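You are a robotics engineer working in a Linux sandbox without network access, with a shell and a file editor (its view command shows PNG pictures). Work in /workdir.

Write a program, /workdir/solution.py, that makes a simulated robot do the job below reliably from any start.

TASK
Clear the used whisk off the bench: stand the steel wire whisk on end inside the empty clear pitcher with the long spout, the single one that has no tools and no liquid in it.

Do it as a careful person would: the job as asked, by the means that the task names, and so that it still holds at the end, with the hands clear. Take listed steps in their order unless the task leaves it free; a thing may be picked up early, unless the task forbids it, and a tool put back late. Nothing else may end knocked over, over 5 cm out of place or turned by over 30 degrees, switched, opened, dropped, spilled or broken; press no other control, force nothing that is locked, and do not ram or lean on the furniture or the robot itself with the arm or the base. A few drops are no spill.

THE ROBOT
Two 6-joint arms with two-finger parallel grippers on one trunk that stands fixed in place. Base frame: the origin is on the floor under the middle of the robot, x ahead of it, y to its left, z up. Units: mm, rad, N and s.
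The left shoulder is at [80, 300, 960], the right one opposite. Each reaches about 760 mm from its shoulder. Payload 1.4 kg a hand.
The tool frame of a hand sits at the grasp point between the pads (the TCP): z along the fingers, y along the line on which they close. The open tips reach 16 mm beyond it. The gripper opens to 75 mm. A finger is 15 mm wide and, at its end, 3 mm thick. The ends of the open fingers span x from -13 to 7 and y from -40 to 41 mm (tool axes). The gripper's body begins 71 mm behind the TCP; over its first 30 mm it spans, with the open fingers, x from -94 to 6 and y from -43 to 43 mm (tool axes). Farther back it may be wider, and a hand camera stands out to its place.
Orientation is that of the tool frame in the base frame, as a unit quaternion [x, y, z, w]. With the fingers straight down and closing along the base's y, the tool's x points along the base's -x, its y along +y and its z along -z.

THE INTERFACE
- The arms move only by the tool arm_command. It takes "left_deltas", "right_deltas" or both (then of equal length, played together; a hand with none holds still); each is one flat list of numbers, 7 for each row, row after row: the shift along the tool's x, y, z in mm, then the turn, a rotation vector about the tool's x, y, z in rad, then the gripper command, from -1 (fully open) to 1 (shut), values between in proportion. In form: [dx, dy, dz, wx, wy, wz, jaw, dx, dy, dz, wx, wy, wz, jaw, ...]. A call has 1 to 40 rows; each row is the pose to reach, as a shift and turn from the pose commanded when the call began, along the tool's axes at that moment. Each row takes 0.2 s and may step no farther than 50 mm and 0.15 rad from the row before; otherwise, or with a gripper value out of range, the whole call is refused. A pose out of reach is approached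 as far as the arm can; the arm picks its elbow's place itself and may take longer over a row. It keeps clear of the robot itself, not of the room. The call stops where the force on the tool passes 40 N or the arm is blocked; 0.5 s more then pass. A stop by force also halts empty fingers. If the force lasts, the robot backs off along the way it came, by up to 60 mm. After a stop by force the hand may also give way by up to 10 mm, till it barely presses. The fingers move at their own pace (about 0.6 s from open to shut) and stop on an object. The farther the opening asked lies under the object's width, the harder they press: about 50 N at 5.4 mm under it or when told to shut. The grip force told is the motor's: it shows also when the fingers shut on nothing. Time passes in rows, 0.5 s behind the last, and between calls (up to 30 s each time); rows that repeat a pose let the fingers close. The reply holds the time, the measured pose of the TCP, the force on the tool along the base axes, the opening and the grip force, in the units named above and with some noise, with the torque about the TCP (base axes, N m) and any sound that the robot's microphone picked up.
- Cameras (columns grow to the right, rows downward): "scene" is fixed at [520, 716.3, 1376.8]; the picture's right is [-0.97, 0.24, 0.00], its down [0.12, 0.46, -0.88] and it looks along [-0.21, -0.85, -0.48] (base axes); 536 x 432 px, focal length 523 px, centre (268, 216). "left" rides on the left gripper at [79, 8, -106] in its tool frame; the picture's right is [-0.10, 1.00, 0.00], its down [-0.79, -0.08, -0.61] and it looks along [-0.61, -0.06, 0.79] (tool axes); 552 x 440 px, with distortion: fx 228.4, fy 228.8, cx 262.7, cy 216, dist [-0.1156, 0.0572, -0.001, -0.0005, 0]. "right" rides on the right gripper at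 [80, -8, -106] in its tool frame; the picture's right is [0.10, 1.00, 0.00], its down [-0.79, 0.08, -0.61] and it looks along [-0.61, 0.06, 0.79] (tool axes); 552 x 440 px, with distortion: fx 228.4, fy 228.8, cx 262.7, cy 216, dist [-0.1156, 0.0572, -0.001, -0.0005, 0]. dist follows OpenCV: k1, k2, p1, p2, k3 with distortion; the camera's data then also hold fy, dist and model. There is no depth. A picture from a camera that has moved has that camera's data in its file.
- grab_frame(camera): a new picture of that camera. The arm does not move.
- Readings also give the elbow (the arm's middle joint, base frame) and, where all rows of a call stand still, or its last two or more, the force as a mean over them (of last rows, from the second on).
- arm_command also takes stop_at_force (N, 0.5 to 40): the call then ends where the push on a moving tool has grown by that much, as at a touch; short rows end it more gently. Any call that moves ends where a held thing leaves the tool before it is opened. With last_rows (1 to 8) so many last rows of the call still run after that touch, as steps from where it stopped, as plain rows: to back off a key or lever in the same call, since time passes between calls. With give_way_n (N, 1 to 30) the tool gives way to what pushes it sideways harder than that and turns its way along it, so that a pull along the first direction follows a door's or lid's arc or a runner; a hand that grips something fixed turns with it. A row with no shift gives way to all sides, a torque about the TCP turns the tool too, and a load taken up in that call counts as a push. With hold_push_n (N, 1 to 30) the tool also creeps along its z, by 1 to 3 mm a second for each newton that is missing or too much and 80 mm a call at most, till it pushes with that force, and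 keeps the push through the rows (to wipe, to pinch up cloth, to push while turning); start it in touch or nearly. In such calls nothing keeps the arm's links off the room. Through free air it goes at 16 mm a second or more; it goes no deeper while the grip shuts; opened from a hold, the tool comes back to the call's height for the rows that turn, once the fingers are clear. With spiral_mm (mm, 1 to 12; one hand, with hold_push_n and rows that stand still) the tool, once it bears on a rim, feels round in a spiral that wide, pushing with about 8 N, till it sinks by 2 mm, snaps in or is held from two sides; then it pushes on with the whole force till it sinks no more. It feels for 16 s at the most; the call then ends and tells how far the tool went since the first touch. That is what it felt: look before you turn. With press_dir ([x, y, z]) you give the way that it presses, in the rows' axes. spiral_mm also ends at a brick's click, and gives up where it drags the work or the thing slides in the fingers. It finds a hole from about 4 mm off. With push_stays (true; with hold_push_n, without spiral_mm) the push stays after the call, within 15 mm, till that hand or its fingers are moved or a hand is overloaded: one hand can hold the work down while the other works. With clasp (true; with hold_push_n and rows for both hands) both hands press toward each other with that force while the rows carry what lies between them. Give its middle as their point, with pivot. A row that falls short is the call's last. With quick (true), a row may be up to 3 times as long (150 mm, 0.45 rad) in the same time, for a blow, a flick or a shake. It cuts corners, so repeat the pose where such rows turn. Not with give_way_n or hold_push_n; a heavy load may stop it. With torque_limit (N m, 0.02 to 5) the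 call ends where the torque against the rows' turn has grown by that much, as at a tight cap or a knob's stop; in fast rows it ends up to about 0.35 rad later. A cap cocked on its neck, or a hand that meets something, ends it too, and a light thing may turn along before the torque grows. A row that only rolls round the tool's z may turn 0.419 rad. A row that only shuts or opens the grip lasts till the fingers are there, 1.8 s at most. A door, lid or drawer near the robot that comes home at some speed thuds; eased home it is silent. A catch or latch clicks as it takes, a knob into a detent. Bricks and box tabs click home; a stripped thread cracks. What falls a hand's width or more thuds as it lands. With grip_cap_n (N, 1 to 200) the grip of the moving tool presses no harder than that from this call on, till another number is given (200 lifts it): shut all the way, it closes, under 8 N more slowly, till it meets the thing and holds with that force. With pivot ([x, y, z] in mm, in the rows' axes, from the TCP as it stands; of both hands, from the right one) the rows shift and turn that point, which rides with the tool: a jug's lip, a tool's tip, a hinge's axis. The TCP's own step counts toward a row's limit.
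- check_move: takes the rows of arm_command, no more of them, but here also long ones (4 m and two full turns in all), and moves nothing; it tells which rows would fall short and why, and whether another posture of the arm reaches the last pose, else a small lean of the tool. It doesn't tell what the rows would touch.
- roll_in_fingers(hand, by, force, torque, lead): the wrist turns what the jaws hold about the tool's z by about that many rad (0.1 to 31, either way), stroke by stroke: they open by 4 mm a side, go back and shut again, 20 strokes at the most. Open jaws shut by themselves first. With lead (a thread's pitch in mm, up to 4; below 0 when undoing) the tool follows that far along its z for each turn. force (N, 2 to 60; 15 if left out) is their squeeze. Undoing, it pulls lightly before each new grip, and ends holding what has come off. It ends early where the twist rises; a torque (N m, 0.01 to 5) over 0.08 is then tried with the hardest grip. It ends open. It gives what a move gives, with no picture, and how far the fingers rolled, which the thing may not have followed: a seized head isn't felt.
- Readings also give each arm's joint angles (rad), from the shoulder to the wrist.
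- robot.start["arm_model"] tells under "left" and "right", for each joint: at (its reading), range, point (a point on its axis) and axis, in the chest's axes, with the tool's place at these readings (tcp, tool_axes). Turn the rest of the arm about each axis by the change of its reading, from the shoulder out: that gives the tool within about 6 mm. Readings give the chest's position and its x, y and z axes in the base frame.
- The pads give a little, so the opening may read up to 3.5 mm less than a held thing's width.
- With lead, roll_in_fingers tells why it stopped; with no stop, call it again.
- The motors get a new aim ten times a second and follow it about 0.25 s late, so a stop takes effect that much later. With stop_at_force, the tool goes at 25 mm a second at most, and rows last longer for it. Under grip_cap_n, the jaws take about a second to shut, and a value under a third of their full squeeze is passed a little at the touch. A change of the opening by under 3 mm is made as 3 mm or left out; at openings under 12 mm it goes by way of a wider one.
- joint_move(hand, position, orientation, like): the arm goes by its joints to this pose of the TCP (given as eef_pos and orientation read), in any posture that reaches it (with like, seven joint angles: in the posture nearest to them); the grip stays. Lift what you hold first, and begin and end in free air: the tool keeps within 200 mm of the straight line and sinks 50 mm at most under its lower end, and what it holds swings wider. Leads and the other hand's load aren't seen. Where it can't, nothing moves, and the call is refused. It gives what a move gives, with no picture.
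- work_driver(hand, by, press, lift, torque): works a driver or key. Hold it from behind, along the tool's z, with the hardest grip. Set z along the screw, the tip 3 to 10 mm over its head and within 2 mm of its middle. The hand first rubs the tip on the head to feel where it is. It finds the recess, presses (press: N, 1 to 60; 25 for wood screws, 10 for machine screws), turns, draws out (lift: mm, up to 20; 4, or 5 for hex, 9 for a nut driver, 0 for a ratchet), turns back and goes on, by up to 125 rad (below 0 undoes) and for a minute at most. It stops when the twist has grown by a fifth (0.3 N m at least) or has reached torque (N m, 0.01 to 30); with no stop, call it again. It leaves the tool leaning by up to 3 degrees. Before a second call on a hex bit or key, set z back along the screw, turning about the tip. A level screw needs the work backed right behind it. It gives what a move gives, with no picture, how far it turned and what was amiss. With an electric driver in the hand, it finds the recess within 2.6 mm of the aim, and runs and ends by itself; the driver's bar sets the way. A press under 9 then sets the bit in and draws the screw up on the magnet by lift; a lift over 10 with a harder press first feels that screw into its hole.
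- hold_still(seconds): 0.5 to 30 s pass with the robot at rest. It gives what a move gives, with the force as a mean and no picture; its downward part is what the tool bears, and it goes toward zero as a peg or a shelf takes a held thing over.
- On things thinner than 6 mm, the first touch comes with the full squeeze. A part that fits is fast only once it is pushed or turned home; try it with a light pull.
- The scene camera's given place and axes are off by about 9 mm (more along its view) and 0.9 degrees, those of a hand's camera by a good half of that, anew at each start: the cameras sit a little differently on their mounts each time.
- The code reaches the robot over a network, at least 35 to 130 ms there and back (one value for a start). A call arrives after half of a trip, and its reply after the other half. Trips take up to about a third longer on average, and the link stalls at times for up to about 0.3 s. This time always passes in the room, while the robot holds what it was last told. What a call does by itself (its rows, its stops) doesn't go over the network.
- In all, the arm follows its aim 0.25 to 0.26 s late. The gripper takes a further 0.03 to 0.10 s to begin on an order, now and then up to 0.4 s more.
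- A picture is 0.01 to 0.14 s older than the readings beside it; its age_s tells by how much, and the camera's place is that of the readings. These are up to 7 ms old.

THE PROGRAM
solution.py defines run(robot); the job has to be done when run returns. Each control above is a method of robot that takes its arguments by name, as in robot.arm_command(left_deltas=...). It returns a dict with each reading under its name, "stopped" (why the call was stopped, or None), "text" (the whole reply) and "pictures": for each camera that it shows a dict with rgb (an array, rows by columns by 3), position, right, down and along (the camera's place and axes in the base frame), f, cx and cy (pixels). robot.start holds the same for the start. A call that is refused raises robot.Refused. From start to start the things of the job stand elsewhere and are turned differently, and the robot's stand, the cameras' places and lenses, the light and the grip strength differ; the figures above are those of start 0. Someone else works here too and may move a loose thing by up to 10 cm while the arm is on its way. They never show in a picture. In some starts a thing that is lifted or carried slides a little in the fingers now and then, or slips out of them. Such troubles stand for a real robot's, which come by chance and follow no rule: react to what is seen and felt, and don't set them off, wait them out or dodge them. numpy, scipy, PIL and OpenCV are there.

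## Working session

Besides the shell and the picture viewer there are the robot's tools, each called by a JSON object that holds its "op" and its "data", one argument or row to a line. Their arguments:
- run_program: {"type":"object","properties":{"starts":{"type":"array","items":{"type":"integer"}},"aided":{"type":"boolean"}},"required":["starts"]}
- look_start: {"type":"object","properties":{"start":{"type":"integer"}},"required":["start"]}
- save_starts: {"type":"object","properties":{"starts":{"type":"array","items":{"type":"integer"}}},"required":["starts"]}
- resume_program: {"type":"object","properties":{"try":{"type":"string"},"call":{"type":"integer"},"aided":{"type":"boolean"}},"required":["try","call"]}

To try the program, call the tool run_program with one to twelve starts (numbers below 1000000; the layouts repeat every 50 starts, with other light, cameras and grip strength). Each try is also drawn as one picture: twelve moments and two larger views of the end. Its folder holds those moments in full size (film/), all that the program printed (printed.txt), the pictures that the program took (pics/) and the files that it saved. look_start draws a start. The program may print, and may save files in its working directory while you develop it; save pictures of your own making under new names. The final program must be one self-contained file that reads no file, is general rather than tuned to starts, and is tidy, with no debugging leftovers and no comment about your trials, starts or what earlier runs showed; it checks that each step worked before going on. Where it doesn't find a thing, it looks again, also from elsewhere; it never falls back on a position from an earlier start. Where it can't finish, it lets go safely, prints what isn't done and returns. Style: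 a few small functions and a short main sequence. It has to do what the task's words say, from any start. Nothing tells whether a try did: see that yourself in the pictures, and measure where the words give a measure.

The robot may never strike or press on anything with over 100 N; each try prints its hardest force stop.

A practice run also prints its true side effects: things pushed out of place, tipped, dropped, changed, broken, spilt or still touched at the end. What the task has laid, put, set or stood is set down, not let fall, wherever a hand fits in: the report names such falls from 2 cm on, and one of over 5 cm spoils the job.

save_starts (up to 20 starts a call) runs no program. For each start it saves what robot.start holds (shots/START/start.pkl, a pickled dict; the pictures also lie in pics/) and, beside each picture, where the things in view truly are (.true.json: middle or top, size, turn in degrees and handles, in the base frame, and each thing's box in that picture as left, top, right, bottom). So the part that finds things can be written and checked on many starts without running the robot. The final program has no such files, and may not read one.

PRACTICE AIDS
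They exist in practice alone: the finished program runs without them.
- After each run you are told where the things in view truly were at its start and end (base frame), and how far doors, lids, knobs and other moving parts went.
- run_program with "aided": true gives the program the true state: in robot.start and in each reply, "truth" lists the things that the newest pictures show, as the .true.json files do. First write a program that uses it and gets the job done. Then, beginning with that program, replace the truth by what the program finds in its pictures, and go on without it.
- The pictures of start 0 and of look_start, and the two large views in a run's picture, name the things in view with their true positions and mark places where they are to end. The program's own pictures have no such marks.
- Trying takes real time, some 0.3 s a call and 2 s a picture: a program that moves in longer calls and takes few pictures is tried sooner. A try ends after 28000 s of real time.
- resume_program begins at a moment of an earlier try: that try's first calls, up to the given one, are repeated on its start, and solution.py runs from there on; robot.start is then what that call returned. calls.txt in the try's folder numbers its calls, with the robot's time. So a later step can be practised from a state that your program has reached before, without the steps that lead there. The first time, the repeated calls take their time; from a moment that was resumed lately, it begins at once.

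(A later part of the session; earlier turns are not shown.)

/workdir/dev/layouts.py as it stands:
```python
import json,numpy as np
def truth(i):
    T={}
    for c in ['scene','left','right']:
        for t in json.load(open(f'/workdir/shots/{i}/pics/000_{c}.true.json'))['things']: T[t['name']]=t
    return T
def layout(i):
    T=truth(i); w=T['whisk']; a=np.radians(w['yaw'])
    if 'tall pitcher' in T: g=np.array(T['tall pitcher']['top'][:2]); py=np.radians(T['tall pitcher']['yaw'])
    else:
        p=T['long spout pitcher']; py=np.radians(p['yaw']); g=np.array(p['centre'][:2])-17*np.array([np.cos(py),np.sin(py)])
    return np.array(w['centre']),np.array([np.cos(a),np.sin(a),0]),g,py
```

```bash
cd /workdir; cat src/f_job.py; cat dev/spy.py
```

```text
# ---------------------------------------------------------------- the job
FRONT_OF_BENCH = np.array([[330.0, 780.0], [-420.0, 560.0]])
NOTHING = np.empty((0, 4))
ATTEMPTS = 12


class Job:
    """The robot and what it knows of the bench."""

    def __init__(self, robot):
        self.robot, self.arms = robot, [Arm(robot, hand) for hand in SIDE]
        self.pitcher = None
        self.middle = 540.0   # the x of a free strip of the bench, between its edge and the things at its back
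        self.before = None    # the fixed camera's view of the empty pitcher
        self.delivered = False  # whether the whisk may be in the pitcher
        self.standing = NOTHING  # the part of it that then stands out

    def partner(self, arm):
        return self.arms[arm is self.arms[0]]

    def things(self):
        """What stands on the bench, as balls."""
        back = np.array([[self.middle + 310, y, BENCH + 100, 110] for y in range(-600, 601, 100)])
        return back if self.pitcher is None else np.r_[back, place_balls(self.pitcher, PITCHER_BALLS), self.standing]

    def obstacles(self, arm):
        return np.r_[self.things(), self.partner(arm).balls()]

    def park(self, *arms):
        for arm in arms:
            arm.park(self.obstacles(arm))

    def look(self, camera):
        pivots = {arm.hand: origin(arm.pose) for arm in self.arms}
        return View(camera, self.robot.grab_frame(camera=camera)["pictures"][camera], pivots.get(camera))

    def look_at(self, arm, points, eyes, also_avoid=NOTHING):
        """A near view of some points by a hand."""
        arm.travel(plan_view(arm, points, np.r_[self.obstacles(arm), also_avoid], eyes), self.obstacles(arm))
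        arm.set_jaw(arm.opening)
        return self.look(arm.hand)

    def look_near(self, points, eyes):
        """The same, by the hand on that side of the bench."""
        arm = self.arms[int(points[:, 1].mean() < 0)]
        self.park(self.partner(arm))
        return self.look_at(arm, points, eyes)

    def follow_pitcher(self):
        """Keep the pitcher's place up to date where the fixed camera shows it."""
        view = self.look("scene")
        found = view.find(PITCHER, around(self.pitcher, 130))
        if found.score > PITCHER.sure and apart(found.pose, self.pitcher) > 15:
            self.pitcher, self.before = found.pose, view
        return view


def leads(job, thing, views):
    """Where a thing may be: by the views at hand, best first, then by views of each part of the bench."""
    yield from sorted((view.find(thing, FRONT_OF_BENCH) for view in views), key=lambda lead: -lead.score)
    for y in (120, -120, 350, -300):
        yield job.look_near(box((job.middle - 100, job.middle + 60), (y - 120, y + 120), BENCH), []).find(thing, FRONT_OF_BENCH)


def locate(job, thing, views):
    """A thing's pose on the bench, once a near view bears out an earlier one."""
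    for lead in leads(job, thing, views):
        eyes = []
        while lead.score > thing.fair and len(eyes) < (3 if lead.score > thing.sure else 1):
            view = job.look_near(place(lead.pose, thing.corners), eyes)
            near = view.find(thing, around(lead.pose, 130))
            agree = apart(near.pose, lead.pose) < 60 and angle_between(near.pose, lead.pose) < 25 * DEG
            if agree and near.score > thing.fair and max(near.score, lead.score) > thing.sure:
                return near.pose
            lead = near if near.score > thing.sure else lead
            eyes.append(view.eye)
    raise Setback(f"the {thing.name} is not to be seen on the bench")


def survey(job):
    """Find the pitcher; gives the pose of the lying whisk."""
    views = [job.look(camera) for camera in ("scene", *SIDE)]
    found = views[0].find(PITCHER, FRONT_OF_BENCH)
    job.pitcher = found.pose if found.score > PITCHER.sure else locate(job, PITCHER, views)
    job.middle = max(job.middle, origin(job.pitcher)[0])
    whisk = locate(job, WHISK, views)
    job.before, job.delivered, job.standing = views[0], False, NOTHING
    return whisk @ LYING


def go_over(job, arm, whisk):
    """Bring a hand over the lying whisk; gives the whisk's pose in the grip that is to follow."""
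    tool, cost = plan_pick(arm.hand, whisk, job.obstacles(arm))
    if cost >= BARRED:
        raise Setback("no clear pose within reach to pick the whisk up")
    arm.opening = 60.0
    arm.travel(over(tool), job.obstacles(arm))
    return inv(tool) @ whisk


def aim_at_handle(job, arm, whisk):
    """The tool pose for gripping the lying whisk, by what the hand sees from just above it, and the whisk's pose in it."""
    held = go_over(job, arm, whisk)
    for _ in range(4):
        view = job.look(arm.hand)
        match = view.near_match if held[0, 2] > 0 else view.handle_match
        fitted, score = refit(whisk, PICK_ALONG, [(match, inv(view.camera))], 12, 4 * DEG)
        if score < 0.3:
            break
        was, now = (shift(place(pose, PICK_ALONG * Z[None])[0] * [1, 1, 0]) @ turn(Z, np.arctan2(pose[1, 2], pose[0, 2]))
                    for pose in (whisk, fitted))
        whisk = now @ inv(was) @ whisk
        tool = whisk @ inv(held)
        if solve(arm.hand, np.stack([tool, over(tool)]))[1].min() < -0.03:
            held = go_over(job, arm, whisk)
        else:
            arm.go_exactly(over(tool))
            if apart(was, now) < 15:
                return tool, held
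    raise Setback("the whisk's handle is not under the hand")


def close_on_bench(arm):
    """Shut the fingers by stages along the bench's top, lifting them where they catch on its edge."""
    for opening in (44, 32, 22):
        arm.touch_down(60)
        for _ in range(8):
            arm.set_jaw(opening, opening, grip_cap_n=15)
            if arm.width < opening + 4:
                break
            arm.go(shift(4 * Z) @ arm.aim)
    arm.touch_down(60)
    arm.set_jaw(10, 0, 0, grip_cap_n=200)


def pick_up(job, whisk):
    """Take the whisk with the hand whose partner can stand it in the pitcher."""
    def price(arm):
        passed = inv(grip_pose(PASS_ALONG, 20 * DEG, 1))
        return (plan_pick(arm.hand, whisk, job.things())[1]
                + min(plan_insert(OTHER[arm.hand], passed, job.pitcher)[1], BARRED / 2))

    arm = min(job.arms, key=price)
    job.park(job.partner(arm))
    tool, held = aim_at_handle(job, arm, whisk)
    arm.move_in(shift((20 + 22 * abs(tool[2, 1])) * Z) @ tool)
    close_on_bench(arm)
    if not arm.grips_handle():
        raise Setback("the fingers did not shut on the whisk's handle")
    arm.held = held
    arm.go(shift(45 * Z) @ arm.aim)
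    arm.move_out()
    return arm


def sight_handle(job, taker, guess, grip):
    """The pose of the whisk in the other hand that is best borne out by looks on the way to it."""
    whisk, fits = guess, []
    for stop in ([0, -10, -80], [0, 10, -65], [0, 0, -45], [10, -8, -55], [-10, 8, -50]):
        taker.move_in(whisk @ grip @ shift(np.array(stop)))
        view = job.look(taker.hand)
        fits.append(refit(guess, 190, [(view.handle_match, inv(view.camera))], 19, 6.5 * DEG))
        poses, scores = map(np.array, zip(*fits))
        grips = origin(poses @ grip)
        support = np.exp(-(norm(grips[:, None] - grips) / 14) ** 2) @ scores
        whisk = poses[support.argmax()] if support.max() > 0.3 else guess
        if len(fits) > 2 and support.max() > 0.75:
            return whisk
    raise Setback("the whisk's handle is not in front of the other hand")


def hand_over(job, giver):
    """Pass the whisk to the other hand, which grips it near the handle's end."""
    job.follow_pitcher()
    taker = job.partner(giver)
    give, take = plan_pass(giver.hand, giver.held, job.middle, job.things())
    grip = inv(give @ giver.held) @ take
    giver.travel(give, job.obstacles(giver))
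    guess = giver.pose @ giver.held
    taker.opening = 72.0
    taker.travel(guess @ grip @ shift(-80 * Z), job.obstacles(taker))
    take = sight_handle(job, taker, guess, grip) @ grip
    for deeper in (0, 14):
        taker.move_in(take @ shift(deeper * Z))
        taker.set_jaw(30, 0, 0, grip_cap_n=200)
        if taker.grips_handle():
            taker.held, taker.way_out = inv(grip), None
            giver.let_go(giver.aim @ BACK)
            return taker
        taker.set_jaw(72, 72)
    raise Setback("the other hand did not get hold of the whisk")


def insertion(job, holder):
    """The whisk's poses beside the pitcher, over it and in it."""
    poses, cost = plan_insert(holder.hand, holder.held, job.pitcher)
    if cost >= BARRED:
        raise Setback("no clear pose within reach to stand the whisk in the pitcher")
    return poses


def sight_head(job, guess, earlier):
    """Where the whisk's head has come to with respect to the pitcher, in views from the places of earlier ones.

    Gives the whisk's pose or None, and for each camera that shows the pitcher where it shows it.
    """
    sightings, places = [], {}
    for before in earlier:
        view = job.look(before.name)
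        found = view.find(PITCHER, around(job.pitcher, 130))
        if found.score > PITCHER.fair and angle_between(found.pose, job.pitcher) < 25 * DEG:
            places[view.name] = found.pose
            frame = found.seen @ inv(found.pose) @ shift(origin(found.pose) - origin(job.pitcher))
            if abs(unit(origin(frame @ guess)) @ (frame @ guess)[:3, 2]) < np.cos(25 * DEG):
                sightings.append((view.since(before).head_match, frame))
    whisk, score = refit(guess, 170, sightings, 15, 7 * DEG) if sightings else (None, 0)
    return whisk if score > 0.25 + 0.15 * len(sightings) else None, places


def line_up(job, holder):
    """Bring the whisk over the pitcher's mouth while the free hand and the fixed camera watch."""
    watcher, eyes = job.partner(holder), []
    for _ in range(5):
        job.park(watcher)
        scene = job.follow_pitcher()
        poses = insertion(job, holder)
        aside, hover, down = poses @ inv(holder.held)
        job.delivered = True
        holder.travel(aside, job.obstacles(holder))
        points = np.r_[place(job.pitcher, PITCHER.corners * [0.7, 1, 1]), place(poses[1], 150 * Z[None])]
        swept = arm_balls(holder.hand, solve(holder.hand, np.stack([hover, down]))[0], holder.held).reshape(-1, 4)
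        earlier = [job.look_at(watcher, points, [scene.eye, origin(hover), *eyes], swept), job.look("scene")]
        eyes.append(earlier[0].eye)
        holder.go_exactly(hover)
        whisk, places = sight_head(job, holder.pose @ holder.held, earlier)
        if whisk is not None:
            holder.held = inv(holder.pose) @ whisk
            _, hover, down = insertion(job, holder)
            if apart(whisk, hover) < 40 and angle_between(whisk, hover) < 25 * DEG:
                holder.go_exactly(hover @ inv(holder.held))
                return down, places
    raise Setback("the whisk is not seen over the pitcher's mouth")


def stand_whisk(job, holder, down, places):
    """Lower the whisk till it bears on the pitcher's floor, and leave it there."""
    holder.move_in(shift(35 * Z) @ down @ inv(holder.held))
    holder.touch_down(96)
    if origin(holder.pose @ holder.held)[2] > BENCH + 50:
        raise Setback("the whisk met something above the pitcher's floor")
    for camera, pose in places.items():
        found = job.look(camera).find(PITCHER, around(pose, 130))
        if found.score > PITCHER.sure and apart(found.pose, pose) > 35:
            raise Setback("the pitcher is no longer where it was")
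    job.standing = place_balls(down, np.array([[0, 0, z, 35] for z in (160, 210)]))
    holder.let_go(shift(20 * Z) @ holder.aim @ BACK)


def whisk_stands(job):
    """Whether the fixed camera shows that a whisk has come to stand in the pitcher."""
    view = job.look("scene")
    seen, change = view.find(PITCHER, around(job.pitcher, 130)).seen, view.since(job.before)

    def cost(toward, lean, x, y):
        return -change.whisk_match(seen @ turn(Z, toward) @ shift(vectors(x, y, PITCHER_FLOOR)) @ turn(Y, lean), True)

    return search(cost, [(-4, 4), (8 * DEG, 38 * DEG), (-28, 28), (-18, 18)], first=6000, count=900)[1] < -0.38


def lay_down(job, arm):
    job.delivered = False
    job.park(job.partner(arm))
    tool = plan_lay(arm.hand, arm.held, job.middle, job.obstacles(arm))
    arm.travel(over(tool), job.obstacles(arm))
    arm.move_in(shift(25 * Z) @ tool)
    arm.touch_down(72)
    arm.let_go(over(tool))


def step_back(job):
    """Take the hands out from among the things; a whisk that is still held goes back on the bench."""
    for arm in job.arms:
        if arm.held is None and arm.opening < 55:
            arm.set_jaw(55)
        arm.move_out()
    for arm in job.arms:
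        if arm.held is not None:
            lay_down(job, arm)


def attempt(job):
    holder = hand_over(job, pick_up(job, survey(job)))
    stand_whisk(job, holder, *line_up(job, holder))


def run(robot):
    job = Job(robot)
    for attempts_left in range(ATTEMPTS, -1, -1):
        try:
            step_back(job)
            job.park(*job.arms)
            if job.delivered and whisk_stands(job):
                print("The whisk stands in the pitcher.")
                return
            if attempts_left:
                attempt(job)
        except (Setback, robot.Refused) as trouble:
            print("Setback:", trouble)
    print("Not done: the whisk is not seen standing in the pitcher.")


import pickle, sys, time
np.set_printoptions(precision=2,suppress=True,linewidth=200)
TXT=open('texts.txt','w');LOG=[];TR=[];TRUE={};JOBS=[];SUM=[]
def callers():
    f=sys._getframe(2);out=[]
    while f:
        out.append(f.f_code.co_name);f=f.f_back
    skip={'play','follow','go','<listcomp>','<genexpr>','look','_call','attempt','run','<lambda>','look_at'}
    return [n for n in out[:out.index('run')] if n not in skip] or ['attempt']
def note(*a):
    if not TR: TR.append(open('trace.txt','w'))
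    print(*a,file=TR[0],flush=True)
def update(r):
    for t in r.get('truth') or []:
        if t['name']=='whisk':
            TRUE['w']=t;TRUE['whisk']=shift([*t['centre'][:2],BENCH])@turn(Z,t['yaw']*DEG)
        if t['name']=='tall pitcher' and t['top'][0]<790: TRUE['pitcher']=shift([*t['top'][:2],BENCH])@turn(Z,t['yaw']*DEG)
        if t['name']=='long spout pitcher' and t['centre'][0]<790: TRUE['pitcher']=shift([*t['centre'][:2],BENCH])@turn(Z,t['yaw']*DEG)@shift(-17*X)
def inhand(a):
    return (place(inv(a.pose@a.held),np.array([TRUE['w']['centre']]))[0]-116.5*Z).round() if a.held is not None and 'w' in TRUE else ''
class Spy:
    def __init__(s,robot): s.robot=robot;s.start=robot.start;s.Refused=robot.Refused;update(robot.start)
    def arm_command(s,**k):
        r=s.robot.arm_command(**k);update(r);h=list(k)[0].split('_')[0];a=[a for a in JOBS[0].arms if a.hand==h][0];a.read(r);w=TRUE.get('w')
        note('%.1f'%r['clock'],'<'.join(callers()),h[0],origin(a.pose).round(),'F',np.round(r[h+'_contact_force']),'w',a.width,r['stopped'] or '',w and (w['centre'],w['yaw']),inhand(a),origin(TRUE['pitcher'])[:2].round() if 'pitcher' in TRUE else '')
        TXT.write('%s %s\n'%(r['clock'],r['text'].replace('\n',' | ')));TXT.flush()
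        return r
    def joint_move(s,**k):
        note('JOINT MOVE');SUM.append('JM');return s.robot.joint_move(**k)
    def grab_frame(s,camera):
        r=s.robot.grab_frame(camera=camera);update(r);A=JOBS[0].arms
        LOG.append(dict(cam=camera,tag='<'.join(callers()),pic=r['pictures'][camera],truth=r.get('truth'),true=dict(TRUE),pose={a.hand:a.pose for a in A},joints={a.hand:a.joints for a in A},held={a.hand:a.held for a in A},pitcher=JOBS[0].pitcher,fits=[]))
        r['pictures'][camera]['id']=len(LOG)-1
        note('look #%d'%(len(LOG)-1),camera,LOG[-1]['tag'],np.round(r['pictures'][camera]['position']))
        return r
_find,_refit,_run,_init=View.find,refit,run,Job.__init__
def find(s,thing,area):
    t0=time.process_time();f=_find(s,thing,area);e=LOG[s.picture['id']];e['fits'].append((thing.name,f.seen,f.score,f.pose,area));T=e['true'].get(thing.name)
    d=inv(T)@f.pose if T is not None else f.pose
    note('  find #%d %s %s %.2f'%(s.picture['id'],s.name,thing.name,f.score),'err' if T is not None else 'at',origin(d)[:2].round(),round(np.degrees(np.arctan2(d[1,0],d[0,0]))),'%.1fs'%(time.process_time()-t0))
    return f
def refit(guess,along,sightings,slack,tilt):
    W,m=_refit(guess,along,sightings,slack,tilt);d=inv(guess)@W;ms=[]
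    for f,T in sightings:
        ms.append(f(T@W[None],True)[0]);LOG[f.__self__.picture['id']]['fits'].append(('refit',T@W,ms[-1],T@guess,(f.__name__,guess,along,T,slack,tilt)))
    note('  refit',callers()[0],sightings[0][0].__name__,[f.__self__.picture['id'] for f,_ in sightings],'%.2f'%m,np.array(ms),'shift',(place(d,along*Z[None])[0]-along*Z).round(),'tilt',np.degrees(d[:2,2]).round())
    return W,m
_search=search
def search(cost,bounds,*a,**k):
    r=_search(cost,bounds,*a,**k);c=sys._getframe(1).f_code.co_name
    if c=='plan': c=sys._getframe(2).f_code.co_name
    if c in('whisk_stands','plan_insert','plan_pass','plan_view','plan_lay','plan_pick'): note('  search',c,'%.2f'%r[1],r[0])
    return r
def init(s,robot): _init(s,robot);JOBS.append(s)
View.find,Job.__init__=find,init
_print=print
def print(*a,**k):
    _print(*a,**k)
    if 'file' not in k: note('PRINT',*a)
def run(robot):
    try: _run(Spy(robot))
    finally: pickle.dump(LOG,open('log.pkl','wb'))
```

```bash
cd /workdir; ls runs; ls runs/*016* | head -30; cat dev/brief.sh; cat dev/pics.py; cat dev/ends.py; cat dev/t_p3.py; cat dev/lib.py
```

```text
004_start0
005_start0
005_start7
006_start0
006_start1
006_start24
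007_start2
007_start24
007_start3
007_start4
007_start5
007_start6
008_start10
008_start11
008_start12
008_start13
008_start14
008_start15
008_start16
008_start17
008_start24
008_start7
008_start8
008_start9
009_start18
009_start19
010_start18
010_start19
011_start20
011_start21
011_start22
011_start23
011_start25
011_start26
011_start27
011_start28
011_start29
011_start30
012_start31
012_start32
012_start33
012_start34
012_start35
012_start36
013_start37
013_start38
013_start39
013_start40
013_start41
013_start42
013_start43
013_start44
013_start45
013_start46
013_start47
013_start48
014_start39
015_start24
015_start38
015_start42
015_start44
015_start46
015_start47
015_start48
015_start49
016_start100
016_start101
016_start106
016_start109
016_start113
016_start114
016_start116
016_start120
016_start126
016_start128
016_start130
016_start38
runs/016_start100:
calls.txt
film
film.png
log.pkl
pics
printed.txt
solution.py
texts.txt
trace.txt

runs/016_start101:
calls.txt
film
film.png
log.pkl
pics
printed.txt
solution.py
texts.txt
trace.txt

runs/016_start106:
calls.txt
film
film.png
log.pkl
pics
printed.txt
solution.py
#!/bin/sh
grep -E "find|refit|PRINT|stopped|JOINT|move_out<pick_up|set_jaw<hand_over| stand_whisk|travel<line_up r" "$1"/trace.txt | sed -e 's/ [0-9.]*s$//' -e 's/; the commanded pose is now the measured one//' | cut -c1-175
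# pics.py RUN ids cols scale   (id 'a-b': difference of a since b; 'ar': raw)
exec(open('/workdir/dev/lib.py').read())
ims=[];lab=[]
for spec in sys.argv[3:]:
    run,ids=spec.split(':');L=load(run)
    for i in ids.split(','):
        if '-' in i:
            a,b=map(int,i.split('-'));im,l=painted(L[a],view_of(L[a]).since(view_of(L[b])).rgb,['refit'])
        elif i[-1]=='r': im,l=L[int(i[:-1])]['pic']['rgb'],''
        else: im,l=painted(L[int(i)])
        ims.append(im);lab.append(run.split('start')[-1]+' #'+i+l)
montage(ims,int(sys.argv[1]),'/workdir/view/a.png',float(sys.argv[2]),lab)
# ends.py PAT: error of the whisk at the bottom, push of the pitcher, final lean
exec(open('/workdir/dev/lib.py').read())
import re
for d in sorted(glob.glob('/workdir/runs/'+sys.argv[1])):
    T=open(d+'/trace.txt').read().split('\n');s=int(d.split('start')[-1]);py=layout(s%50)[3]
    idx=[i for i,l in enumerate(T) if 'touch_down<stand_whisk' in l]
    if not idx: print(s,'none');continue
    i=idx[-1];num=lambda t:np.array(re.findall(r'-?\d+\.?\d*',t),float)
    j=max(k for k in range(i) if 'search plan_insert' in T[k]);toward=num(T[j].split('[')[1])[0]+py
    r=max(k for k in range(i) if 'refit sight_head' in T[k])
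    def parse(l): return num(l.split('([')[1].split(']')[0]),num(l.rsplit('[',1)[1])
    w,p=parse(T[i]);p0=parse([l for l in T[:j] if '([' in l][-1])[1];we,pe=parse([l for l in T if '([' in l][-1])
    u=np.array([np.cos(toward),np.sin(toward)]);e=w[:2]-p0-36*u
    print(s,'err along/across',round(e@u),round(e@[-u[1],u[0]]),'push',round(norm(pe-p0)),'end z',we[2],'off',round(norm(we[:2]-pe)),T[r][30:])
# watcher views: found score vs best score near the truth
exec(open('/workdir/dev/lib.py').read())
for e in entries(sys.argv[1]):
    if not e['tag'].startswith('sight_head') or e['cam']=='scene': continue
    f=[x for x in e['fits'] if x[0]=='pitcher'][0]
    v=view_of(e);T=e['true']['pitcher'];pose,seen,m,p=near_truth(v,PITCHER,T,4)
    d=inv(T)@f[3];d2=inv(T)@pose;ray=origin(T)+70*Z-v.eye
    print(e['start'],e['i'],'found %.2f'%f[2],origin(d)[:2].round(),round(yaw_of(d)),'| near truth %.2f'%m,origin(d2)[:2].round(),round(yaw_of(d2)),'nod/roll',np.degrees(p[3:]).round(),'rise %.0f dist %.0f'%(np.degrees(np.arcsin(-unit(ray)[2])),norm(ray)),'px',v.spots(seen,70*Z[None])[0].round(),flush=True)
import sys,glob,pickle,time
sys.path.insert(0,'/workdir/dev')
for f in sorted(glob.glob('/workdir/src/[a-f]_*.py')): exec(compile(open(f).read(),f,'exec'))
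from layouts import layout,truth
from mont import montage
np.set_printoptions(precision=3,suppress=True,linewidth=170)
def true_poses(i):
    c,h,g,py=layout(i)
    return whisk_from(c,np.arctan2(h[1],h[0])),shift([*g,BENCH])@turn(Z,py)
def whisk_from(c,yaw):
    return shift([c[0],c[1],912.])@turn(Z,yaw+np.pi)@turn(Y,-np.pi/2-0.042)@shift(-116.5*Z)
def tr(truth,name): return next((t for t in truth or [] if t['name']==name),None)
def t_pitcher(truth):
    g=tr(truth,'tall pitcher')
    if g: return shift([*g['top'][:2],BENCH])@turn(Z,g['yaw']*DEG)
    g=tr(truth,'long spout pitcher')
    return g and shift([*g['centre'][:2],BENCH])@turn(Z,g['yaw']*DEG)@shift(-17*X)
def logs(pat,tags=None,cams=None):
    for d in sorted(glob.glob('/workdir/runs/'+pat)):
        try: L=pickle.load(open(d+'/log.pkl','rb'))
        except FileNotFoundError: continue
        for e in L:
            e['start']=int(d.split('start')[-1]);e['log']=L
            if (tags is None or e['tag'] in tags.split(',')) and (cams is None or e['cam'][0] in cams): yield e
def view_of(e): return View(e['pic'],None if e['cam']=='scene' else origin(e['pose'][e['cam']]))
def yaw_of(T): return np.degrees(np.arctan2(T[1,0],T[0,0]))
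def paint(im,spots,col=(255,0,0)):
    if np.abs(spots).max()<2e4: cv2.polylines(im,[np.round(spots*8).astype(np.int32)],False,col,1,cv2.LINE_AA,3)
def paint_pitcher(im,v,seen,col=(255,0,0)):
    for p in (RIM,FOOT,HOOK): paint(im,v.spots(seen,p),col)
def paint_whisk(im,v,seen,col=(255,0,0),k=1,off=0):
    eye=origin(np.linalg.inv(seen));f=seen@turn(Z,np.arctan2(eye[1],eye[0]))
    for p in (WIRE,HANDLE): paint(im,(v.spots(f,p)-off+0.5)*k-0.5,col)
def t_lying(truth):
    w=tr(truth,'whisk'); return w and shift([*w['centre'][:2],BENCH])@turn(Z,w['yaw']*DEG)
def pick(e,tag,cam): return [x for x in e['log'] if x['tag']==tag and x['cam']==cam][-1]
def load(run): return pickle.load(open(glob.glob('/workdir/runs/'+run)[0]+'/log.pkl','rb'))
def view_of(e): return View(e['cam'],e['pic'],None if e['cam']=='scene' else origin(e['pose'][e['cam']]))
def painted(e,rgb=None,only=None):
    v=View.__new__(View);v.picture=e['pic'];im=np.ascontiguousarray(e['pic']['rgb'] if rgb is None else rgb).astype(np.uint8).copy();lab=''
    for name,seen,m,g,*_ in e['fits']:
        if only and name not in only: continue
        lab+=' %s%.2f'%(name[0],m)
        if name=='pitcher': paint_pitcher(im,v,seen,(0,160,255))
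        elif name=='whisk': paint_whisk(im,v,seen@LYING)
        else: paint_whisk(im,v,seen)
    return im,lab
def entries(pat):
    for d in sorted(glob.glob('/workdir/runs/'+pat)):
        try: L=pickle.load(open(d+'/log.pkl','rb'))
        except FileNotFoundError: continue
        for i,e in enumerate(L):
            if 'fits' in e:
                e.update(start=int(d.split('start')[-1]),log=L,i=i);yield e
def near_truth(v,thing,T,k=3.5):
    yaw=np.arctan2(T[1,0],T[0,0])
    def cost(sharp,x,y,yaw,nod,roll):
        pose,seen=v.on_bench(thing.height,x,y,yaw,nod,roll)
        return 0.004*(nod**2+roll**2)/v.doubt**2-thing.match(v,seen,sharp)
    r,_=search(lambda *p:cost(False,*p),[*around(T,70),(yaw-.25,yaw+.25),(-k*v.doubt,k*v.doubt),(-k*v.doubt,k*v.doubt)],8000,1500,10,np.array([2,2,.1,v.doubt/3,v.doubt/3]))
    f,c=polish(lambda *p:cost(True,*p),r,np.array([12,12,.15,v.doubt,v.doubt]))
    pose,seen=v.on_bench(thing.height,*f)
    return pose,seen,thing.match(v,seen[None],True)[0],f
```

```bash
cd /workdir; dev/brief.sh runs/016_start126 | head -90; cat runs/016_start126/printed.txt
```

```text
  find #0 scene pitcher 0.76 err [-3. 12.] 0
  find #0 scene whisk 0.84 err [8. 4.] 0
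  find #1 left whisk 0.58 err [  10. -217.] 23
  find #2 right whisk 0.82 err [-18.  16.] 1
  find #3 left whisk 0.67 err [11. 44.] -4
  refit aim_at_handle near_match [4] 0.53 [0.6] shift [10. 26.  3.] tilt [ 4. -0.]
  refit aim_at_handle near_match [5] 0.54 [0.55] shift [7. 2. 1.] tilt [ 2. -1.]
49.3 move_out<pick_up l [414. 452. 980.] F [-5. -2. -3.] w 13.4  ([433.0, 404.0, 978.0], 111.0) [  2.   0. -14.] [458.  55.]
  find #6 scene pitcher 0.75 err [-3. 12.] 0
  refit sight_handle handle_match [7] 0.56 [0.61] shift [ 30.  -9. -24.] tilt [-6. -4.]
  refit sight_handle handle_match [8] 0.67 [0.72] shift [ 28. -16. -22.] tilt [-6. -2.]
  refit sight_handle handle_match [9] 0.69 [0.75] shift [ 29. -16. -24.] tilt [-6. -2.]
73.0 set_jaw<hand_over r [ 503. -181. 1074.] F [ 5. -2.  0.] w 12.7  ([522.0, -118.0, 1128.0], -99.0)  [458.  55.]
  find #10 scene pitcher 0.76 err [-3. 12.] 0
89.6 travel<line_up r [ 345.  -34. 1282.] F [ 1. -1.  0.] w 12.7  ([361.0, -23.0, 1174.0], -131.0) [  4.  -1. -24.] [458.  55.]
  find #13 left pitcher 0.27 err [-97.  53.] 171
  find #14 scene pitcher 0.73 err [-2. 12.] 0
  refit sight_head head_match [14] 0.81 [0.86] shift [-14.   5. -23.] tilt [ 6. -4.]
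  find #15 scene pitcher 0.73 err [-3. 12.] 0
108.6 travel<line_up r [ 327.  -61. 1298.] F [-1. -1. -3.] w 12.7  ([346.0, -53.0, 1190.0], -145.0) [ 20. -12.   1.] [458.  55.]
  find #18 left pitcher 0.24 err [ 10. -64.] -157
  find #19 scene pitcher 0.75 err [-3. 12.] 0
  refit sight_head head_match [19] 0.89 [0.89] shift [-3.  2.  1.] tilt [ 3. -3.]
look #20 scene stand_whisk [ 806.  829. 1410.]
  find #20 scene pitcher 0.46 err [-3. 12.] -158
  find #21 scene pitcher 0.19 err [-93. 113.] 33
  find #22 scene pitcher 0.19 err [-173.  -36.] -63
  find #22 scene pitcher 0.17 err [-174.  569.] 150
  find #23 left pitcher 0.35 err [203. 605.] 160
  find #24 right pitcher 0.27 err [101. -33.] -3
  find #25 left pitcher 0.34 err [159. 513.] -47
  find #26 right pitcher 0.28 err [ 171. -123.] -175
  find #27 left pitcher 0.32 err [150. 472.] 80
  find #28 right pitcher 0.32 err [ 235. -237.] -177
PRINT Setback: the pitcher is not to be seen on the bench
  find #29 scene pitcher 0.18 err [-86. 111.] -136
  find #30 scene pitcher 0.21 err [-145.  568.] 56
  find #30 scene pitcher 0.18 err [-146.  491.] -96
  find #31 left pitcher 0.39 err [181. 599.] -25
  find #32 right pitcher 0.29 err [165. -68.] -129
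  find #33 left pitcher 0.34 err [207. 498.] -113
  find #34 left pitcher 0.34 err [229. 231.] -31
  find #35 right pitcher 0.29 err [43. 27.] 178
  find #36 left pitcher 0.35 err [162. 410.] 77
  find #37 right pitcher 0.27 err [ 224. -281.] 134
PRINT Setback: the pitcher is not to be seen on the bench
  find #38 scene pitcher 0.19 err [-91. 117.] 42
  find #39 scene pitcher 0.18 err [-98. 100.] 38
  find #39 scene pitcher 0.18 err [-99. 100.] 38
  find #40 left pitcher 0.37 err [187. 598.] -94
  find #41 right pitcher 0.26 err [  47. -154.] -40
  find #42 left pitcher 0.35 err [259. 620.] -65
  find #43 left pitcher 0.37 err [ 177. -107.] 34
  find #44 right pitcher 0.26 err [ 69. -29.] -126
  find #45 right pitcher 0.29 err [69. 39.] -172
  find #46 left pitcher 0.34 err [151. 410.] -90
  find #47 right pitcher 0.31 err [ 216. -281.] 137
PRINT Setback: the pitcher is not to be seen on the bench
  find #48 scene pitcher 0.18 err [-95. 109.] 42
  find #49 scene pitcher 0.20 err [-164.  -45.] 31
  find #49 scene pitcher 0.22 err [-142.  570.] 56
  find #50 left pitcher 0.36 err [189. 598.] -93
  find #51 right pitcher 0.29 err [166. -67.] -129
  find #52 left pitcher 0.30 err [248. 668.] 107
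  find #53 left pitcher 0.35 err [143. 271.] 164
  find #54 right pitcher 0.30 err [ 180. -113.] 178
  find #55 left pitcher 0.34 err [158. 411.] 72
  find #56 right pitcher 0.30 err [ 231. -294.] 11
PRINT Setback: the pitcher is not to be seen on the bench
  find #57 scene pitcher 0.18 err [-97. 106.] 41
  find #58 scene pitcher 0.21 err [-139.  573.] 56
  find #58 scene pitcher 0.21 err [-164.  -46.] 31
  find #59 left pitcher 0.39 err [181. 597.] -25
  find #60 right pitcher 0.29 err [152. -73.] -129
  find #61 left pitcher 0.33 err [207. 490.] 81
  find #62 left pitcher 0.34 err [162. 515.] -46
  find #63 right pitcher 0.34 err [171. -52.] -10
  find #64 left pitcher 0.33 err [149. 412.] -99
  find #65 right pitcher 0.29 err [233. 102.] 167
PRINT Setback: the pitcher is not to be seen on the bench
  find #66 scene pitcher 0.17 err [-93. 116.] -87
  find #67 scene pitcher 0.18 err [-94. 107.] 39
  find #67 scene pitcher 0.19 err [-91. 116.] 42
  find #68 left pitcher 0.37 err [193. 599.] -94
  find #69 right pitcher 0.26 err [ 96. -35.] -3
  find #70 left pitcher 0.37 err [268. 668.] 113
  find #71 left pitcher 0.35 err [ 180. -111.] 39
  find #72 right pitcher 0.29 err [56. 33.] -171
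  find #73 left pitcher 0.34 err [144. 423.] -81
  find #74 right pitcher 0.27 err [ 181. -144.] 118
Setback: the pitcher is not to be seen on the bench
Setback: the pitcher is not to be seen on the bench
Setback: the pitcher is not to be seen on the bench
Setback: the pitcher is not to be seen on the bench
Setback: the pitcher is not to be seen on the bench
Setback: the pitcher is not to be seen on the bench
Setback: the pitcher is not to be seen on the bench
Setback: the pitcher is not to be seen on the bench
Setback: the pitcher is not to be seen on the bench
Setback: the pitcher is not to be seen on the bench
Setback: the pitcher is not to be seen on the bench
Not done: the whisk is not seen standing in the pitcher.
```

View /workdir/runs/016_start126/film.png

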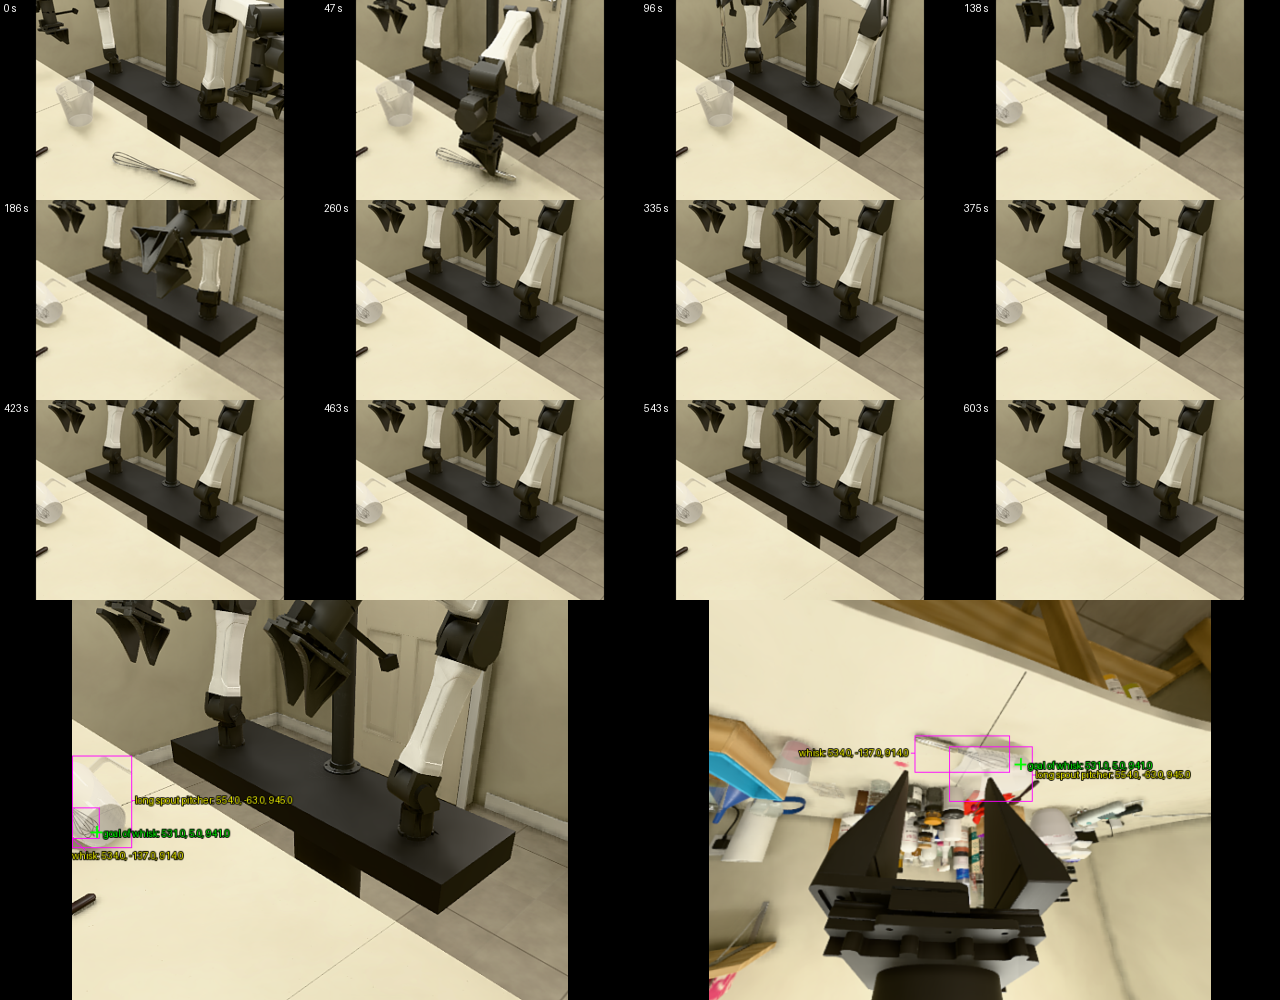

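```bash
cd /workdir; python dev/ends.py '01[2-6]*'; grep -n "stand_whisk" runs/016_start38/trace.txt | cut -c1-200
```

```text
31 err along/across 1 -1 push 1 end z 1015.0 off 48 [17, 18] 1.60 [0.96 0.65] shift [-0.  7. -4.] tilt [ 0. -0.]
32 err along/across 1 -19 push 0 end z 1016.0 off 49 [13, 14] 1.32 [0.57 0.82] shift [ 27. -17.  10.] tilt [6. 4.]
33 err along/across 24 1 push 12 end z 1014.0 off 48 [12] 0.75 [0.79] shift [ 11.   8. -16.] tilt [8. 3.]
34 err along/across -1 -9 push 0 end z 1013.0 off 43 [18] 0.93 [0.94] shift [7. 3. 4.] tilt [ 2. -3.]
35 err along/across 0 -1 push 0 end z 1014.0 off 47 [12, 13] 1.51 [0.88 0.66] shift [ 15.  14. -10.] tilt [ 0. -4.]
36 err along/across 5 -8 push 0 end z 1017.0 off 50 [13, 14] 1.41 [0.52 0.91] shift [ -4. -13.  11.] tilt [-2. -1.]
37 err along/across -1 -2 push 2 end z 1017.0 off 49 [13, 14] 1.41 [0.62 0.84] shift [-23. -20.  -2.] tilt [ 4. -5.]
38 err along/across -11 -18 push 0 end z 1009.0 off 39 [60, 61] 1.24 [0.94 0.34] shift [-10.  -0.  27.] tilt [1. 1.]
39 err along/across -18 4 push 0 end z 1013.0 off 43 [30] 0.82 [0.84] shift [ 3. 20.  5.] tilt [2. 2.]
40 err along/across -8 7 push 0 end z 1014.0 off 46 [12, 13] 1.74 [0.81 0.94] shift [-10.  -1. -12.] tilt [-1.  1.]
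41 err along/across -4 6 push 0 end z 1014.0 off 47 [13, 14] 1.40 [0.95 0.47] shift [3. 9. 3.] tilt [2. 4.]
42 err along/across 3 -8 push 1 end z 1016.0 off 49 [68] 0.94 [0.95] shift [10.  0. -1.] tilt [-0. -4.]
43 err along/across -4 -3 push 0 end z 1014.0 off 45 [12] 0.85 [0.87] shift [ -5.   2. -15.] tilt [2. 4.]
44 err along/across -5 0 push 0 end z 1015.0 off 48 [37] 0.84 [0.84] shift [-6. -8.  1.] tilt [2. 1.]
45 err along/across -12 8 push 1 end z 1014.0 off 46 [12] 0.77 [0.79] shift [14.  2.  7.] tilt [-2. -0.]
46 err along/across -8 16 push 0 end z 1012.0 off 43 [54] 0.90 [0.93] shift [ 14. -13.   9.] tilt [-2. -3.]
47 err along/across 2 0 push 0 end z 1016.0 off 49 [22] 0.73 [0.75] shift [17. -2. 17.] tilt [ 3. -1.]
48 err along/across -18 -2 push 1 end z 1004.0 off 31 [26] 0.73 [0.76] shift [ 16.  -2. -12.] tilt [-4. -5.]
153:150.7 go_exactly<move_in<stand_whisk r [ 581. -220. 1102.] F [1. 1. 2.] w 13.8  ([574.0, -234.0, 1046.0], 73.0) [21. -6.  2.] [ 562. -270.]
154:151.4 go_exactly<move_in<stand_whisk r [ 583. -221. 1098.] F [-5. -2. -4.] w 13.8  ([576.0, -234.0, 1042.0], 72.0) [22. -7.  2.] [ 562. -270.]
155:152.2 go_exactly<move_in<stand_whisk r [ 584. -223. 1108.] F [-5. -1. -4.] w 13.8  ([578.0, -236.0, 1052.0], 75.0) [22. -7.  2.] [ 562. -270.]
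156:152.9 touch_down<stand_whisk r [ 585. -223. 1107.] F [-0.  1.  2.] w 13.8  ([578.0, -236.0, 1051.0], 75.0) [22. -7.  2.] [ 562. -270.]
157:153.7 touch_down<stand_whisk r [ 585. -222. 1098.] F [-0.  0.  1.] w 13.8  ([577.0, -236.0, 1042.0], 73.0) [22. -6.  2.] [ 562. -270.]
158:154.5 touch_down<stand_whisk r [ 585. -224. 1092.] F [1. 1. 1.] w 13.8  ([578.0, -236.0, 1036.0], 73.0) [22. -7.  2.] [ 562. -270.]
159:155.2 touch_down<stand_whisk r [ 585. -224. 1085.] F [4. 1. 3.] w 13.8  ([578.0, -236.0, 1028.0], 72.0) [23. -8.  1.] [ 562. -270.]
160:156.0 touch_down<stand_whisk r [ 586. -223. 1079.] F [0. 0. 1.] w 13.8  ([578.0, -236.0, 1023.0], 73.0) [22. -7.  2.] [ 562. -270.]
161:156.7 touch_down<stand_whisk r [ 586. -222. 1074.] F [4. 1. 2.] w 13.8  ([580.0, -235.0, 1018.0], 74.0) [22. -8.  2.] [ 562. -270.]
162:157.5 touch_down<stand_whisk r [ 589. -222. 1074.] F [6. 1. 4.] w 13.8  ([583.0, -235.0, 1018.0], 78.0) [22. -7.  2.] [ 562. -270.]
163:158.2 touch_down<stand_whisk r [ 589. -222. 1073.] F [2. 1. 2.] w 13.8  ([585.0, -235.0, 1018.0], 82.0) [22. -8.  3.] [ 562. -270.]
164:159.0 touch_down<stand_whisk r [ 591. -223. 1073.] F [0. 1. 4.] w 13.8  ([587.0, -235.0, 1018.0], 86.0) [22. -7.  3.] [ 564. -270.]
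165:159.8 touch_down<stand_whisk r [ 592. -222. 1073.] F [3. 1. 5.] w 13.8  ([589.0, -235.0, 1018.0], 88.0) [22. -6.  3.] [ 567. -270.]
166:160.5 touch_down<stand_whisk r [ 592. -223. 1073.] F [-2. -0.  0.] w 13.8  ([589.0, -235.0, 1018.0], 88.0) [22. -7.  4.] [ 567. -270.]
167:look #22 left stand_whisk [ 469.   17. 1197.]
169:look #23 scene stand_whisk [ 128.   21. 1879.]
171:164.4 set_jaw<let_go<stand_whisk r [ 586. -223. 1062.] F [ 0. -0.  2.] w 54.6  ([581.0, -224.0, 1015.0], 99.0)  [ 567. -270.]
172:165.8 move_out<let_go<stand_whisk r [ 528. -227. 1109.] F [4. 0. 2.] w 54.6  ([525.0, -269.0, 1006.0], -174.0)  [ 567. -270.]Traceback (most recent call last):
  File "/workdir/dev/ends.py", line 5, in <module>
    T=open(d+'/trace.txt').read().split('\n');s=int(d.split('start')[-1]);py=layout(s%50)[3]
      ~~~~^^^^^^^^^^^^^^^^
FileNotFoundError: [Errno 2] No such file or directory: '/workdir/runs/014_start39/trace.txt'
```

```bash
cd /workdir; time python dev/t_p3.py '01[56]*' 2>&1 | cut -c1-160
```

```text
24 32 found 0.59 [1. 6.] -1 | near truth 0.61 [1. 6.] -1 nod/roll [4. 3.] rise 41 dist 387 px [269.  94.]
38 65 found 0.36 [ 5. 15.] 63 | near truth 0.29 [1. 5.] 4 nod/roll [ 3. -5.] rise 34 dist 409 px [243.  83.]
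42 12 found 0.38 [-10.   8.] 118 | near truth 0.43 [-9.  2.] 6 nod/roll [ 4. -8.] rise 43 dist 392 px [245.  81.]
42 17 found 0.40 [24. -6.] -8 | near truth 0.44 [25. -7.] -8 nod/roll [7. 2.] rise 30 dist 384 px [353. 113.]
44 12 found 0.46 [-1.  7.] -5 | near truth 0.46 [-1.  7.] -4 nod/roll [-2. -0.] rise 36 dist 413 px [237.  79.]
46 12 found 0.50 [  6. -23.] -7 | near truth 0.55 [  6. -26.] -9 nod/roll [-7.  4.] rise 34 dist 397 px [211. 107.]
47 13 found 0.56 [11.  1.] 1 | near truth 0.59 [10.  1.] 2 nod/roll [ 1. -5.] rise 36 dist 398 px [296. 109.]
48 17 found 0.79 [-7. -3.] -1 | near truth 0.80 [-7. -3.] -1 nod/roll [-2.  2.] rise 33 dist 388 px [290. 114.]
49 13 found 0.75 [ 2. -9.] 0 | near truth 0.75 [ 2. -9.] 0 nod/roll [ 2. -1.] rise 40 dist 402 px [257. 114.]
100 12 found 0.61 [ 16. -14.] 7 | near truth 0.65 [ 16. -15.] 7 nod/roll [-3. -7.] rise 46 dist 414 px [312. 106.]
100 17 found 0.76 [ 1. -7.] -2 | near truth 0.78 [ 1. -7.] -2 nod/roll [-4.  1.] rise 54 dist 354 px [221. 114.]
101 12 found 0.69 [ -9. -13.] 0 | near truth 0.71 [ -9. -13.] 0 nod/roll [ 5. -1.] rise 40 dist 402 px [199. 125.]
106 12 found 0.54 [-2. 18.] 6 | near truth 0.33 [ 7. 38.] 23 nod/roll [-1.  6.] rise 36 dist 416 px [219.  98.]
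106 17 found 0.27 [-84.  98.] -73 | near truth 0.25 [-17.  56.] 0 nod/roll [2. 3.] rise 28 dist 444 px [280.  94.]
109 12 found 0.70 [ 4. -3.] -4 | near truth 0.71 [ 4. -3.] -3 nod/roll [-3. -1.] rise 39 dist 417 px [193. 105.]
113 12 found 0.61 [-1.  3.] -2 | near truth 0.62 [-1.  3.] -2 nod/roll [2. 2.] rise 48 dist 365 px [264.  90.]
114 12 found 0.63 [  1. -11.] 0 | near truth 0.66 [  1. -11.] 0 nod/roll [5. 3.] rise 47 dist 405 px [294.  94.]
116 13 found 0.36 [-37.  30.] 3 | near truth 0.38 [-38.  30.] 3 nod/roll [4. 4.] rise 38 dist 365 px [211. 118.]
120 22 found 0.58 [-10.  -7.] -2 | near truth 0.61 [-10.  -7.] -2 nod/roll [5. 3.] rise 38 dist 409 px [261.  97.]
126 13 found 0.27 [-97.  53.] 171 | near truth 0.27 [60.  6.] -2 nod/roll [-5. -6.] rise 49 dist 400 px [238.  65.]
126 18 found 0.24 [ 10. -64.] -157 | near truth 0.38 [ 32. -20.] 9 nod/roll [-10.  -9.] rise 35 dist 393 px [307.  91.]
128 17 found 0.73 [16. -7.] -1 | near truth 0.75 [15. -8.] -1 nod/roll [ 5. -1.] rise 42 dist 425 px [201. 112.]
130 19 found 0.48 [  1. -21.] 3 | near truth 0.52 [  1. -22.] 3 nod/roll [-7. -2.] rise 42 dist 381 px [310. 111.]
38 20 found 0.48 [3. 9.] 3 | near truth 0.51 [3. 9.] 3 nod/roll [ 5. -4.] rise 37 dist 377 px [293.  83.]
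real	0m10.269s
user	0m9.744s
sys	0m0.578s
```

```bash
cd /workdir; dev/brief.sh runs/016_start120 | head -40; echo; dev/brief.sh runs/016_start128 | head -30; grep -o "(\[[0-9., -]*\], [0-9.-]*)" runs/016_start120/trace.txt | uniq | head -5;  grep -o "(\[[0-9., -]*\], [0-9.-]*)" runs/016_start128/trace.txt | uniq | head -5
```

```text
  find #0 scene pitcher 0.81 err [ 0. -1.] 0
  find #0 scene whisk 0.51 err [ -5. -11.] 5
  find #1 left whisk 0.79 err [-11.   0.] 0
  find #2 right whisk 0.72 err [ 10. -19.] -2
  find #3 left whisk 0.74 err [ 1. -7.] -2
  refit aim_at_handle handle_match [4] 0.25 [0.34] shift [-21. -17. -22.] tilt [ 0. -3.]
PRINT Setback: the whisk's handle is not under the hand
  find #5 scene pitcher 0.81 err [ 1. -1.] 0
  find #5 scene whisk 0.51 err [ -5. -13.] 5
  find #6 left whisk 0.79 err [-13.   3.] 0
  find #7 right whisk 0.73 err [ 10. -20.] -3
  find #8 left whisk 0.78 err [ -0. -11.] -2
  refit aim_at_handle handle_match [9] 0.24 [0.27] shift [-4. 20. -3.] tilt [0. 1.]
PRINT Setback: the whisk's handle is not under the hand
  find #10 scene pitcher 0.81 err [ 0. -1.] 0
  find #10 scene whisk 0.51 err [ -5. -13.] 4
  find #11 left whisk 0.77 err [-14.   2.] 0
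  find #12 right whisk 0.71 err [  7. -17.] -3
  find #13 left whisk 0.75 err [-4. -0.] -4
  refit aim_at_handle near_match [14] 0.37 [0.42] shift [-10.  -1.  14.] tilt [ 7. -2.]
89.8 move_out<pick_up l [513.  -7. 981.] F [ 5. -3. -0.] w 13.5  ([511.0, 35.0, 961.0], -89.0) [-14.   2.  -7.] [ 710. -100.]
  find #15 scene pitcher 0.83 err [-2. -1.] 0
  refit sight_handle handle_match [16] 0.59 [0.6] shift [-8. 16.  1.] tilt [ 2. -2.]
  refit sight_handle handle_match [17] 0.54 [0.55] shift [-6. 11.  0.] tilt [ 1. -3.]
  refit sight_handle handle_match [18] 0.59 [0.61] shift [-7. 16.  2.] tilt [ 2. -5.]
112.2 set_jaw<hand_over r [ 625.  119. 1073.] F [-4. -2.  1.] w 13.8  ([645.0, 197.0, 1030.0], -101.0)  [ 710. -100.]
  find #19 scene pitcher 0.82 err [-1. -1.] 0
125.5 travel<line_up r [ 546. -149. 1267.] F [4. 1. 3.] w 14.0  ([584.0, -134.0, 1187.0], -160.0) [ 2. -9. -4.] [ 710. -100.]
  find #22 left pitcher 0.58 err [-10.  -7.] -2
  find #23 scene pitcher 0.83 err [-1. -1.] 0
  refit sight_head head_match [22, 23] 1.28 [0.69 0.61] shift [ -3. -17.  -4.] tilt [-2. -4.]
look #24 left stand_whisk [ 395.  -24. 1220.]
  find #24 left pitcher 0.46 err [-9. -7.] -1
look #25 scene stand_whisk [1253.   26. 1338.]
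  find #25 scene pitcher 0.74 err [-0. -1.] 0
  find #26 scene pitcher 0.73 err [-0. -1.] 0
PRINT The whisk stands in the pitcher.

  find #0 scene pitcher 0.81 err [4. 2.] 0
  find #0 scene whisk 0.67 err [43.  7.] 0
  find #1 left whisk 0.80 err [  7. -14.] -2
  find #2 right whisk 0.82 err [10. -2.] 2
  find #3 left whisk 0.67 err [17.  3.] 2
  refit aim_at_handle handle_match [4] 0.29 [0.3] shift [  3.  -0. -11.] tilt [ 1. -1.]
PRINT Setback: the whisk's handle is not under the hand
  find #5 scene pitcher 0.81 err [4. 2.] 0
  find #5 scene whisk 0.67 err [43.  7.] 0
  find #6 left whisk 0.82 err [  7. -13.] -2
  find #7 right whisk 0.79 err [9. 4.] 2
  find #8 left whisk 0.70 err [16.  9.] -1
  refit aim_at_handle handle_match [9] 0.37 [0.39] shift [ 4.  7. -5.] tilt [ 5. -1.]
68.7 move_out<pick_up l [524. 195. 978.] F [ 2. -0. -2.] w 13.5  ([501.0, 233.0, 967.0], -59.0) [ -7.   1. -10.] [ 566. -191.]
  find #10 scene pitcher 0.80 err [4. 2.] 0
  refit sight_handle handle_match [11] 0.72 [0.73] shift [10.  3.  1.] tilt [ 3. -4.]
  refit sight_handle handle_match [12] 0.75 [0.77] shift [14.  1.  1.] tilt [ 4. -6.]
  refit sight_handle handle_match [13] 0.69 [0.7] shift [11. -1. -4.] tilt [-1.  5.]
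92.4 set_jaw<hand_over r [ 574.  153. 1106.] F [-2. -2.  0.] w 12.8  ([572.0, 201.0, 1014.0], -81.0)  [ 566. -191.]
  find #14 scene pitcher 0.83 err [4. 2.] 0
106.5 travel<line_up r [ 467. -215. 1291.] F [-2.  2. -2.] w 13.0  ([477.0, -209.0, 1184.0], -150.0) [  6.  -7. -21.] [ 566. -191.]
  find #17 left pitcher 0.73 err [16. -7.] -1
  find #18 scene pitcher 0.81 err [3. 2.] 0
  refit sight_head head_match [17, 18] 1.69 [0.92 0.8 ] shift [ -6.  -4. -21.] tilt [-3.  4.]
look #19 left stand_whisk [ 500.  118. 1253.]
  find #19 left pitcher 0.61 err [16. -6.] -1
look #20 scene stand_whisk [1100. -481. 1416.]
  find #20 scene pitcher 0.71 err [3. 1.] 0
  find #21 scene pitcher 0.66 err [4. 2.] 0
PRINT The whisk stands in the pitcher.
([522.0, 29.0, 912.0], -86.0)
([521.0, 29.0, 912.0], -89.0)
([516.0, 30.0, 949.0], -89.0)
([511.0, 35.0, 961.0], -89.0)
([645.0, 196.0, 1030.0], -101.0)
([514.0, 224.0, 912.0], -59.0)
([515.0, 224.0, 912.0], -59.0)
([514.0, 225.0, 954.0], -59.0)
([501.0, 233.0, 967.0], -59.0)
([572.0, 200.0, 1013.0], -80.0)
```

```bash
cd /workdir; python dev/pics.py 4 0.62 016_start120:4r,4,9,14 016_start128:4r,4,9r,9
```

```text
(no output)
```

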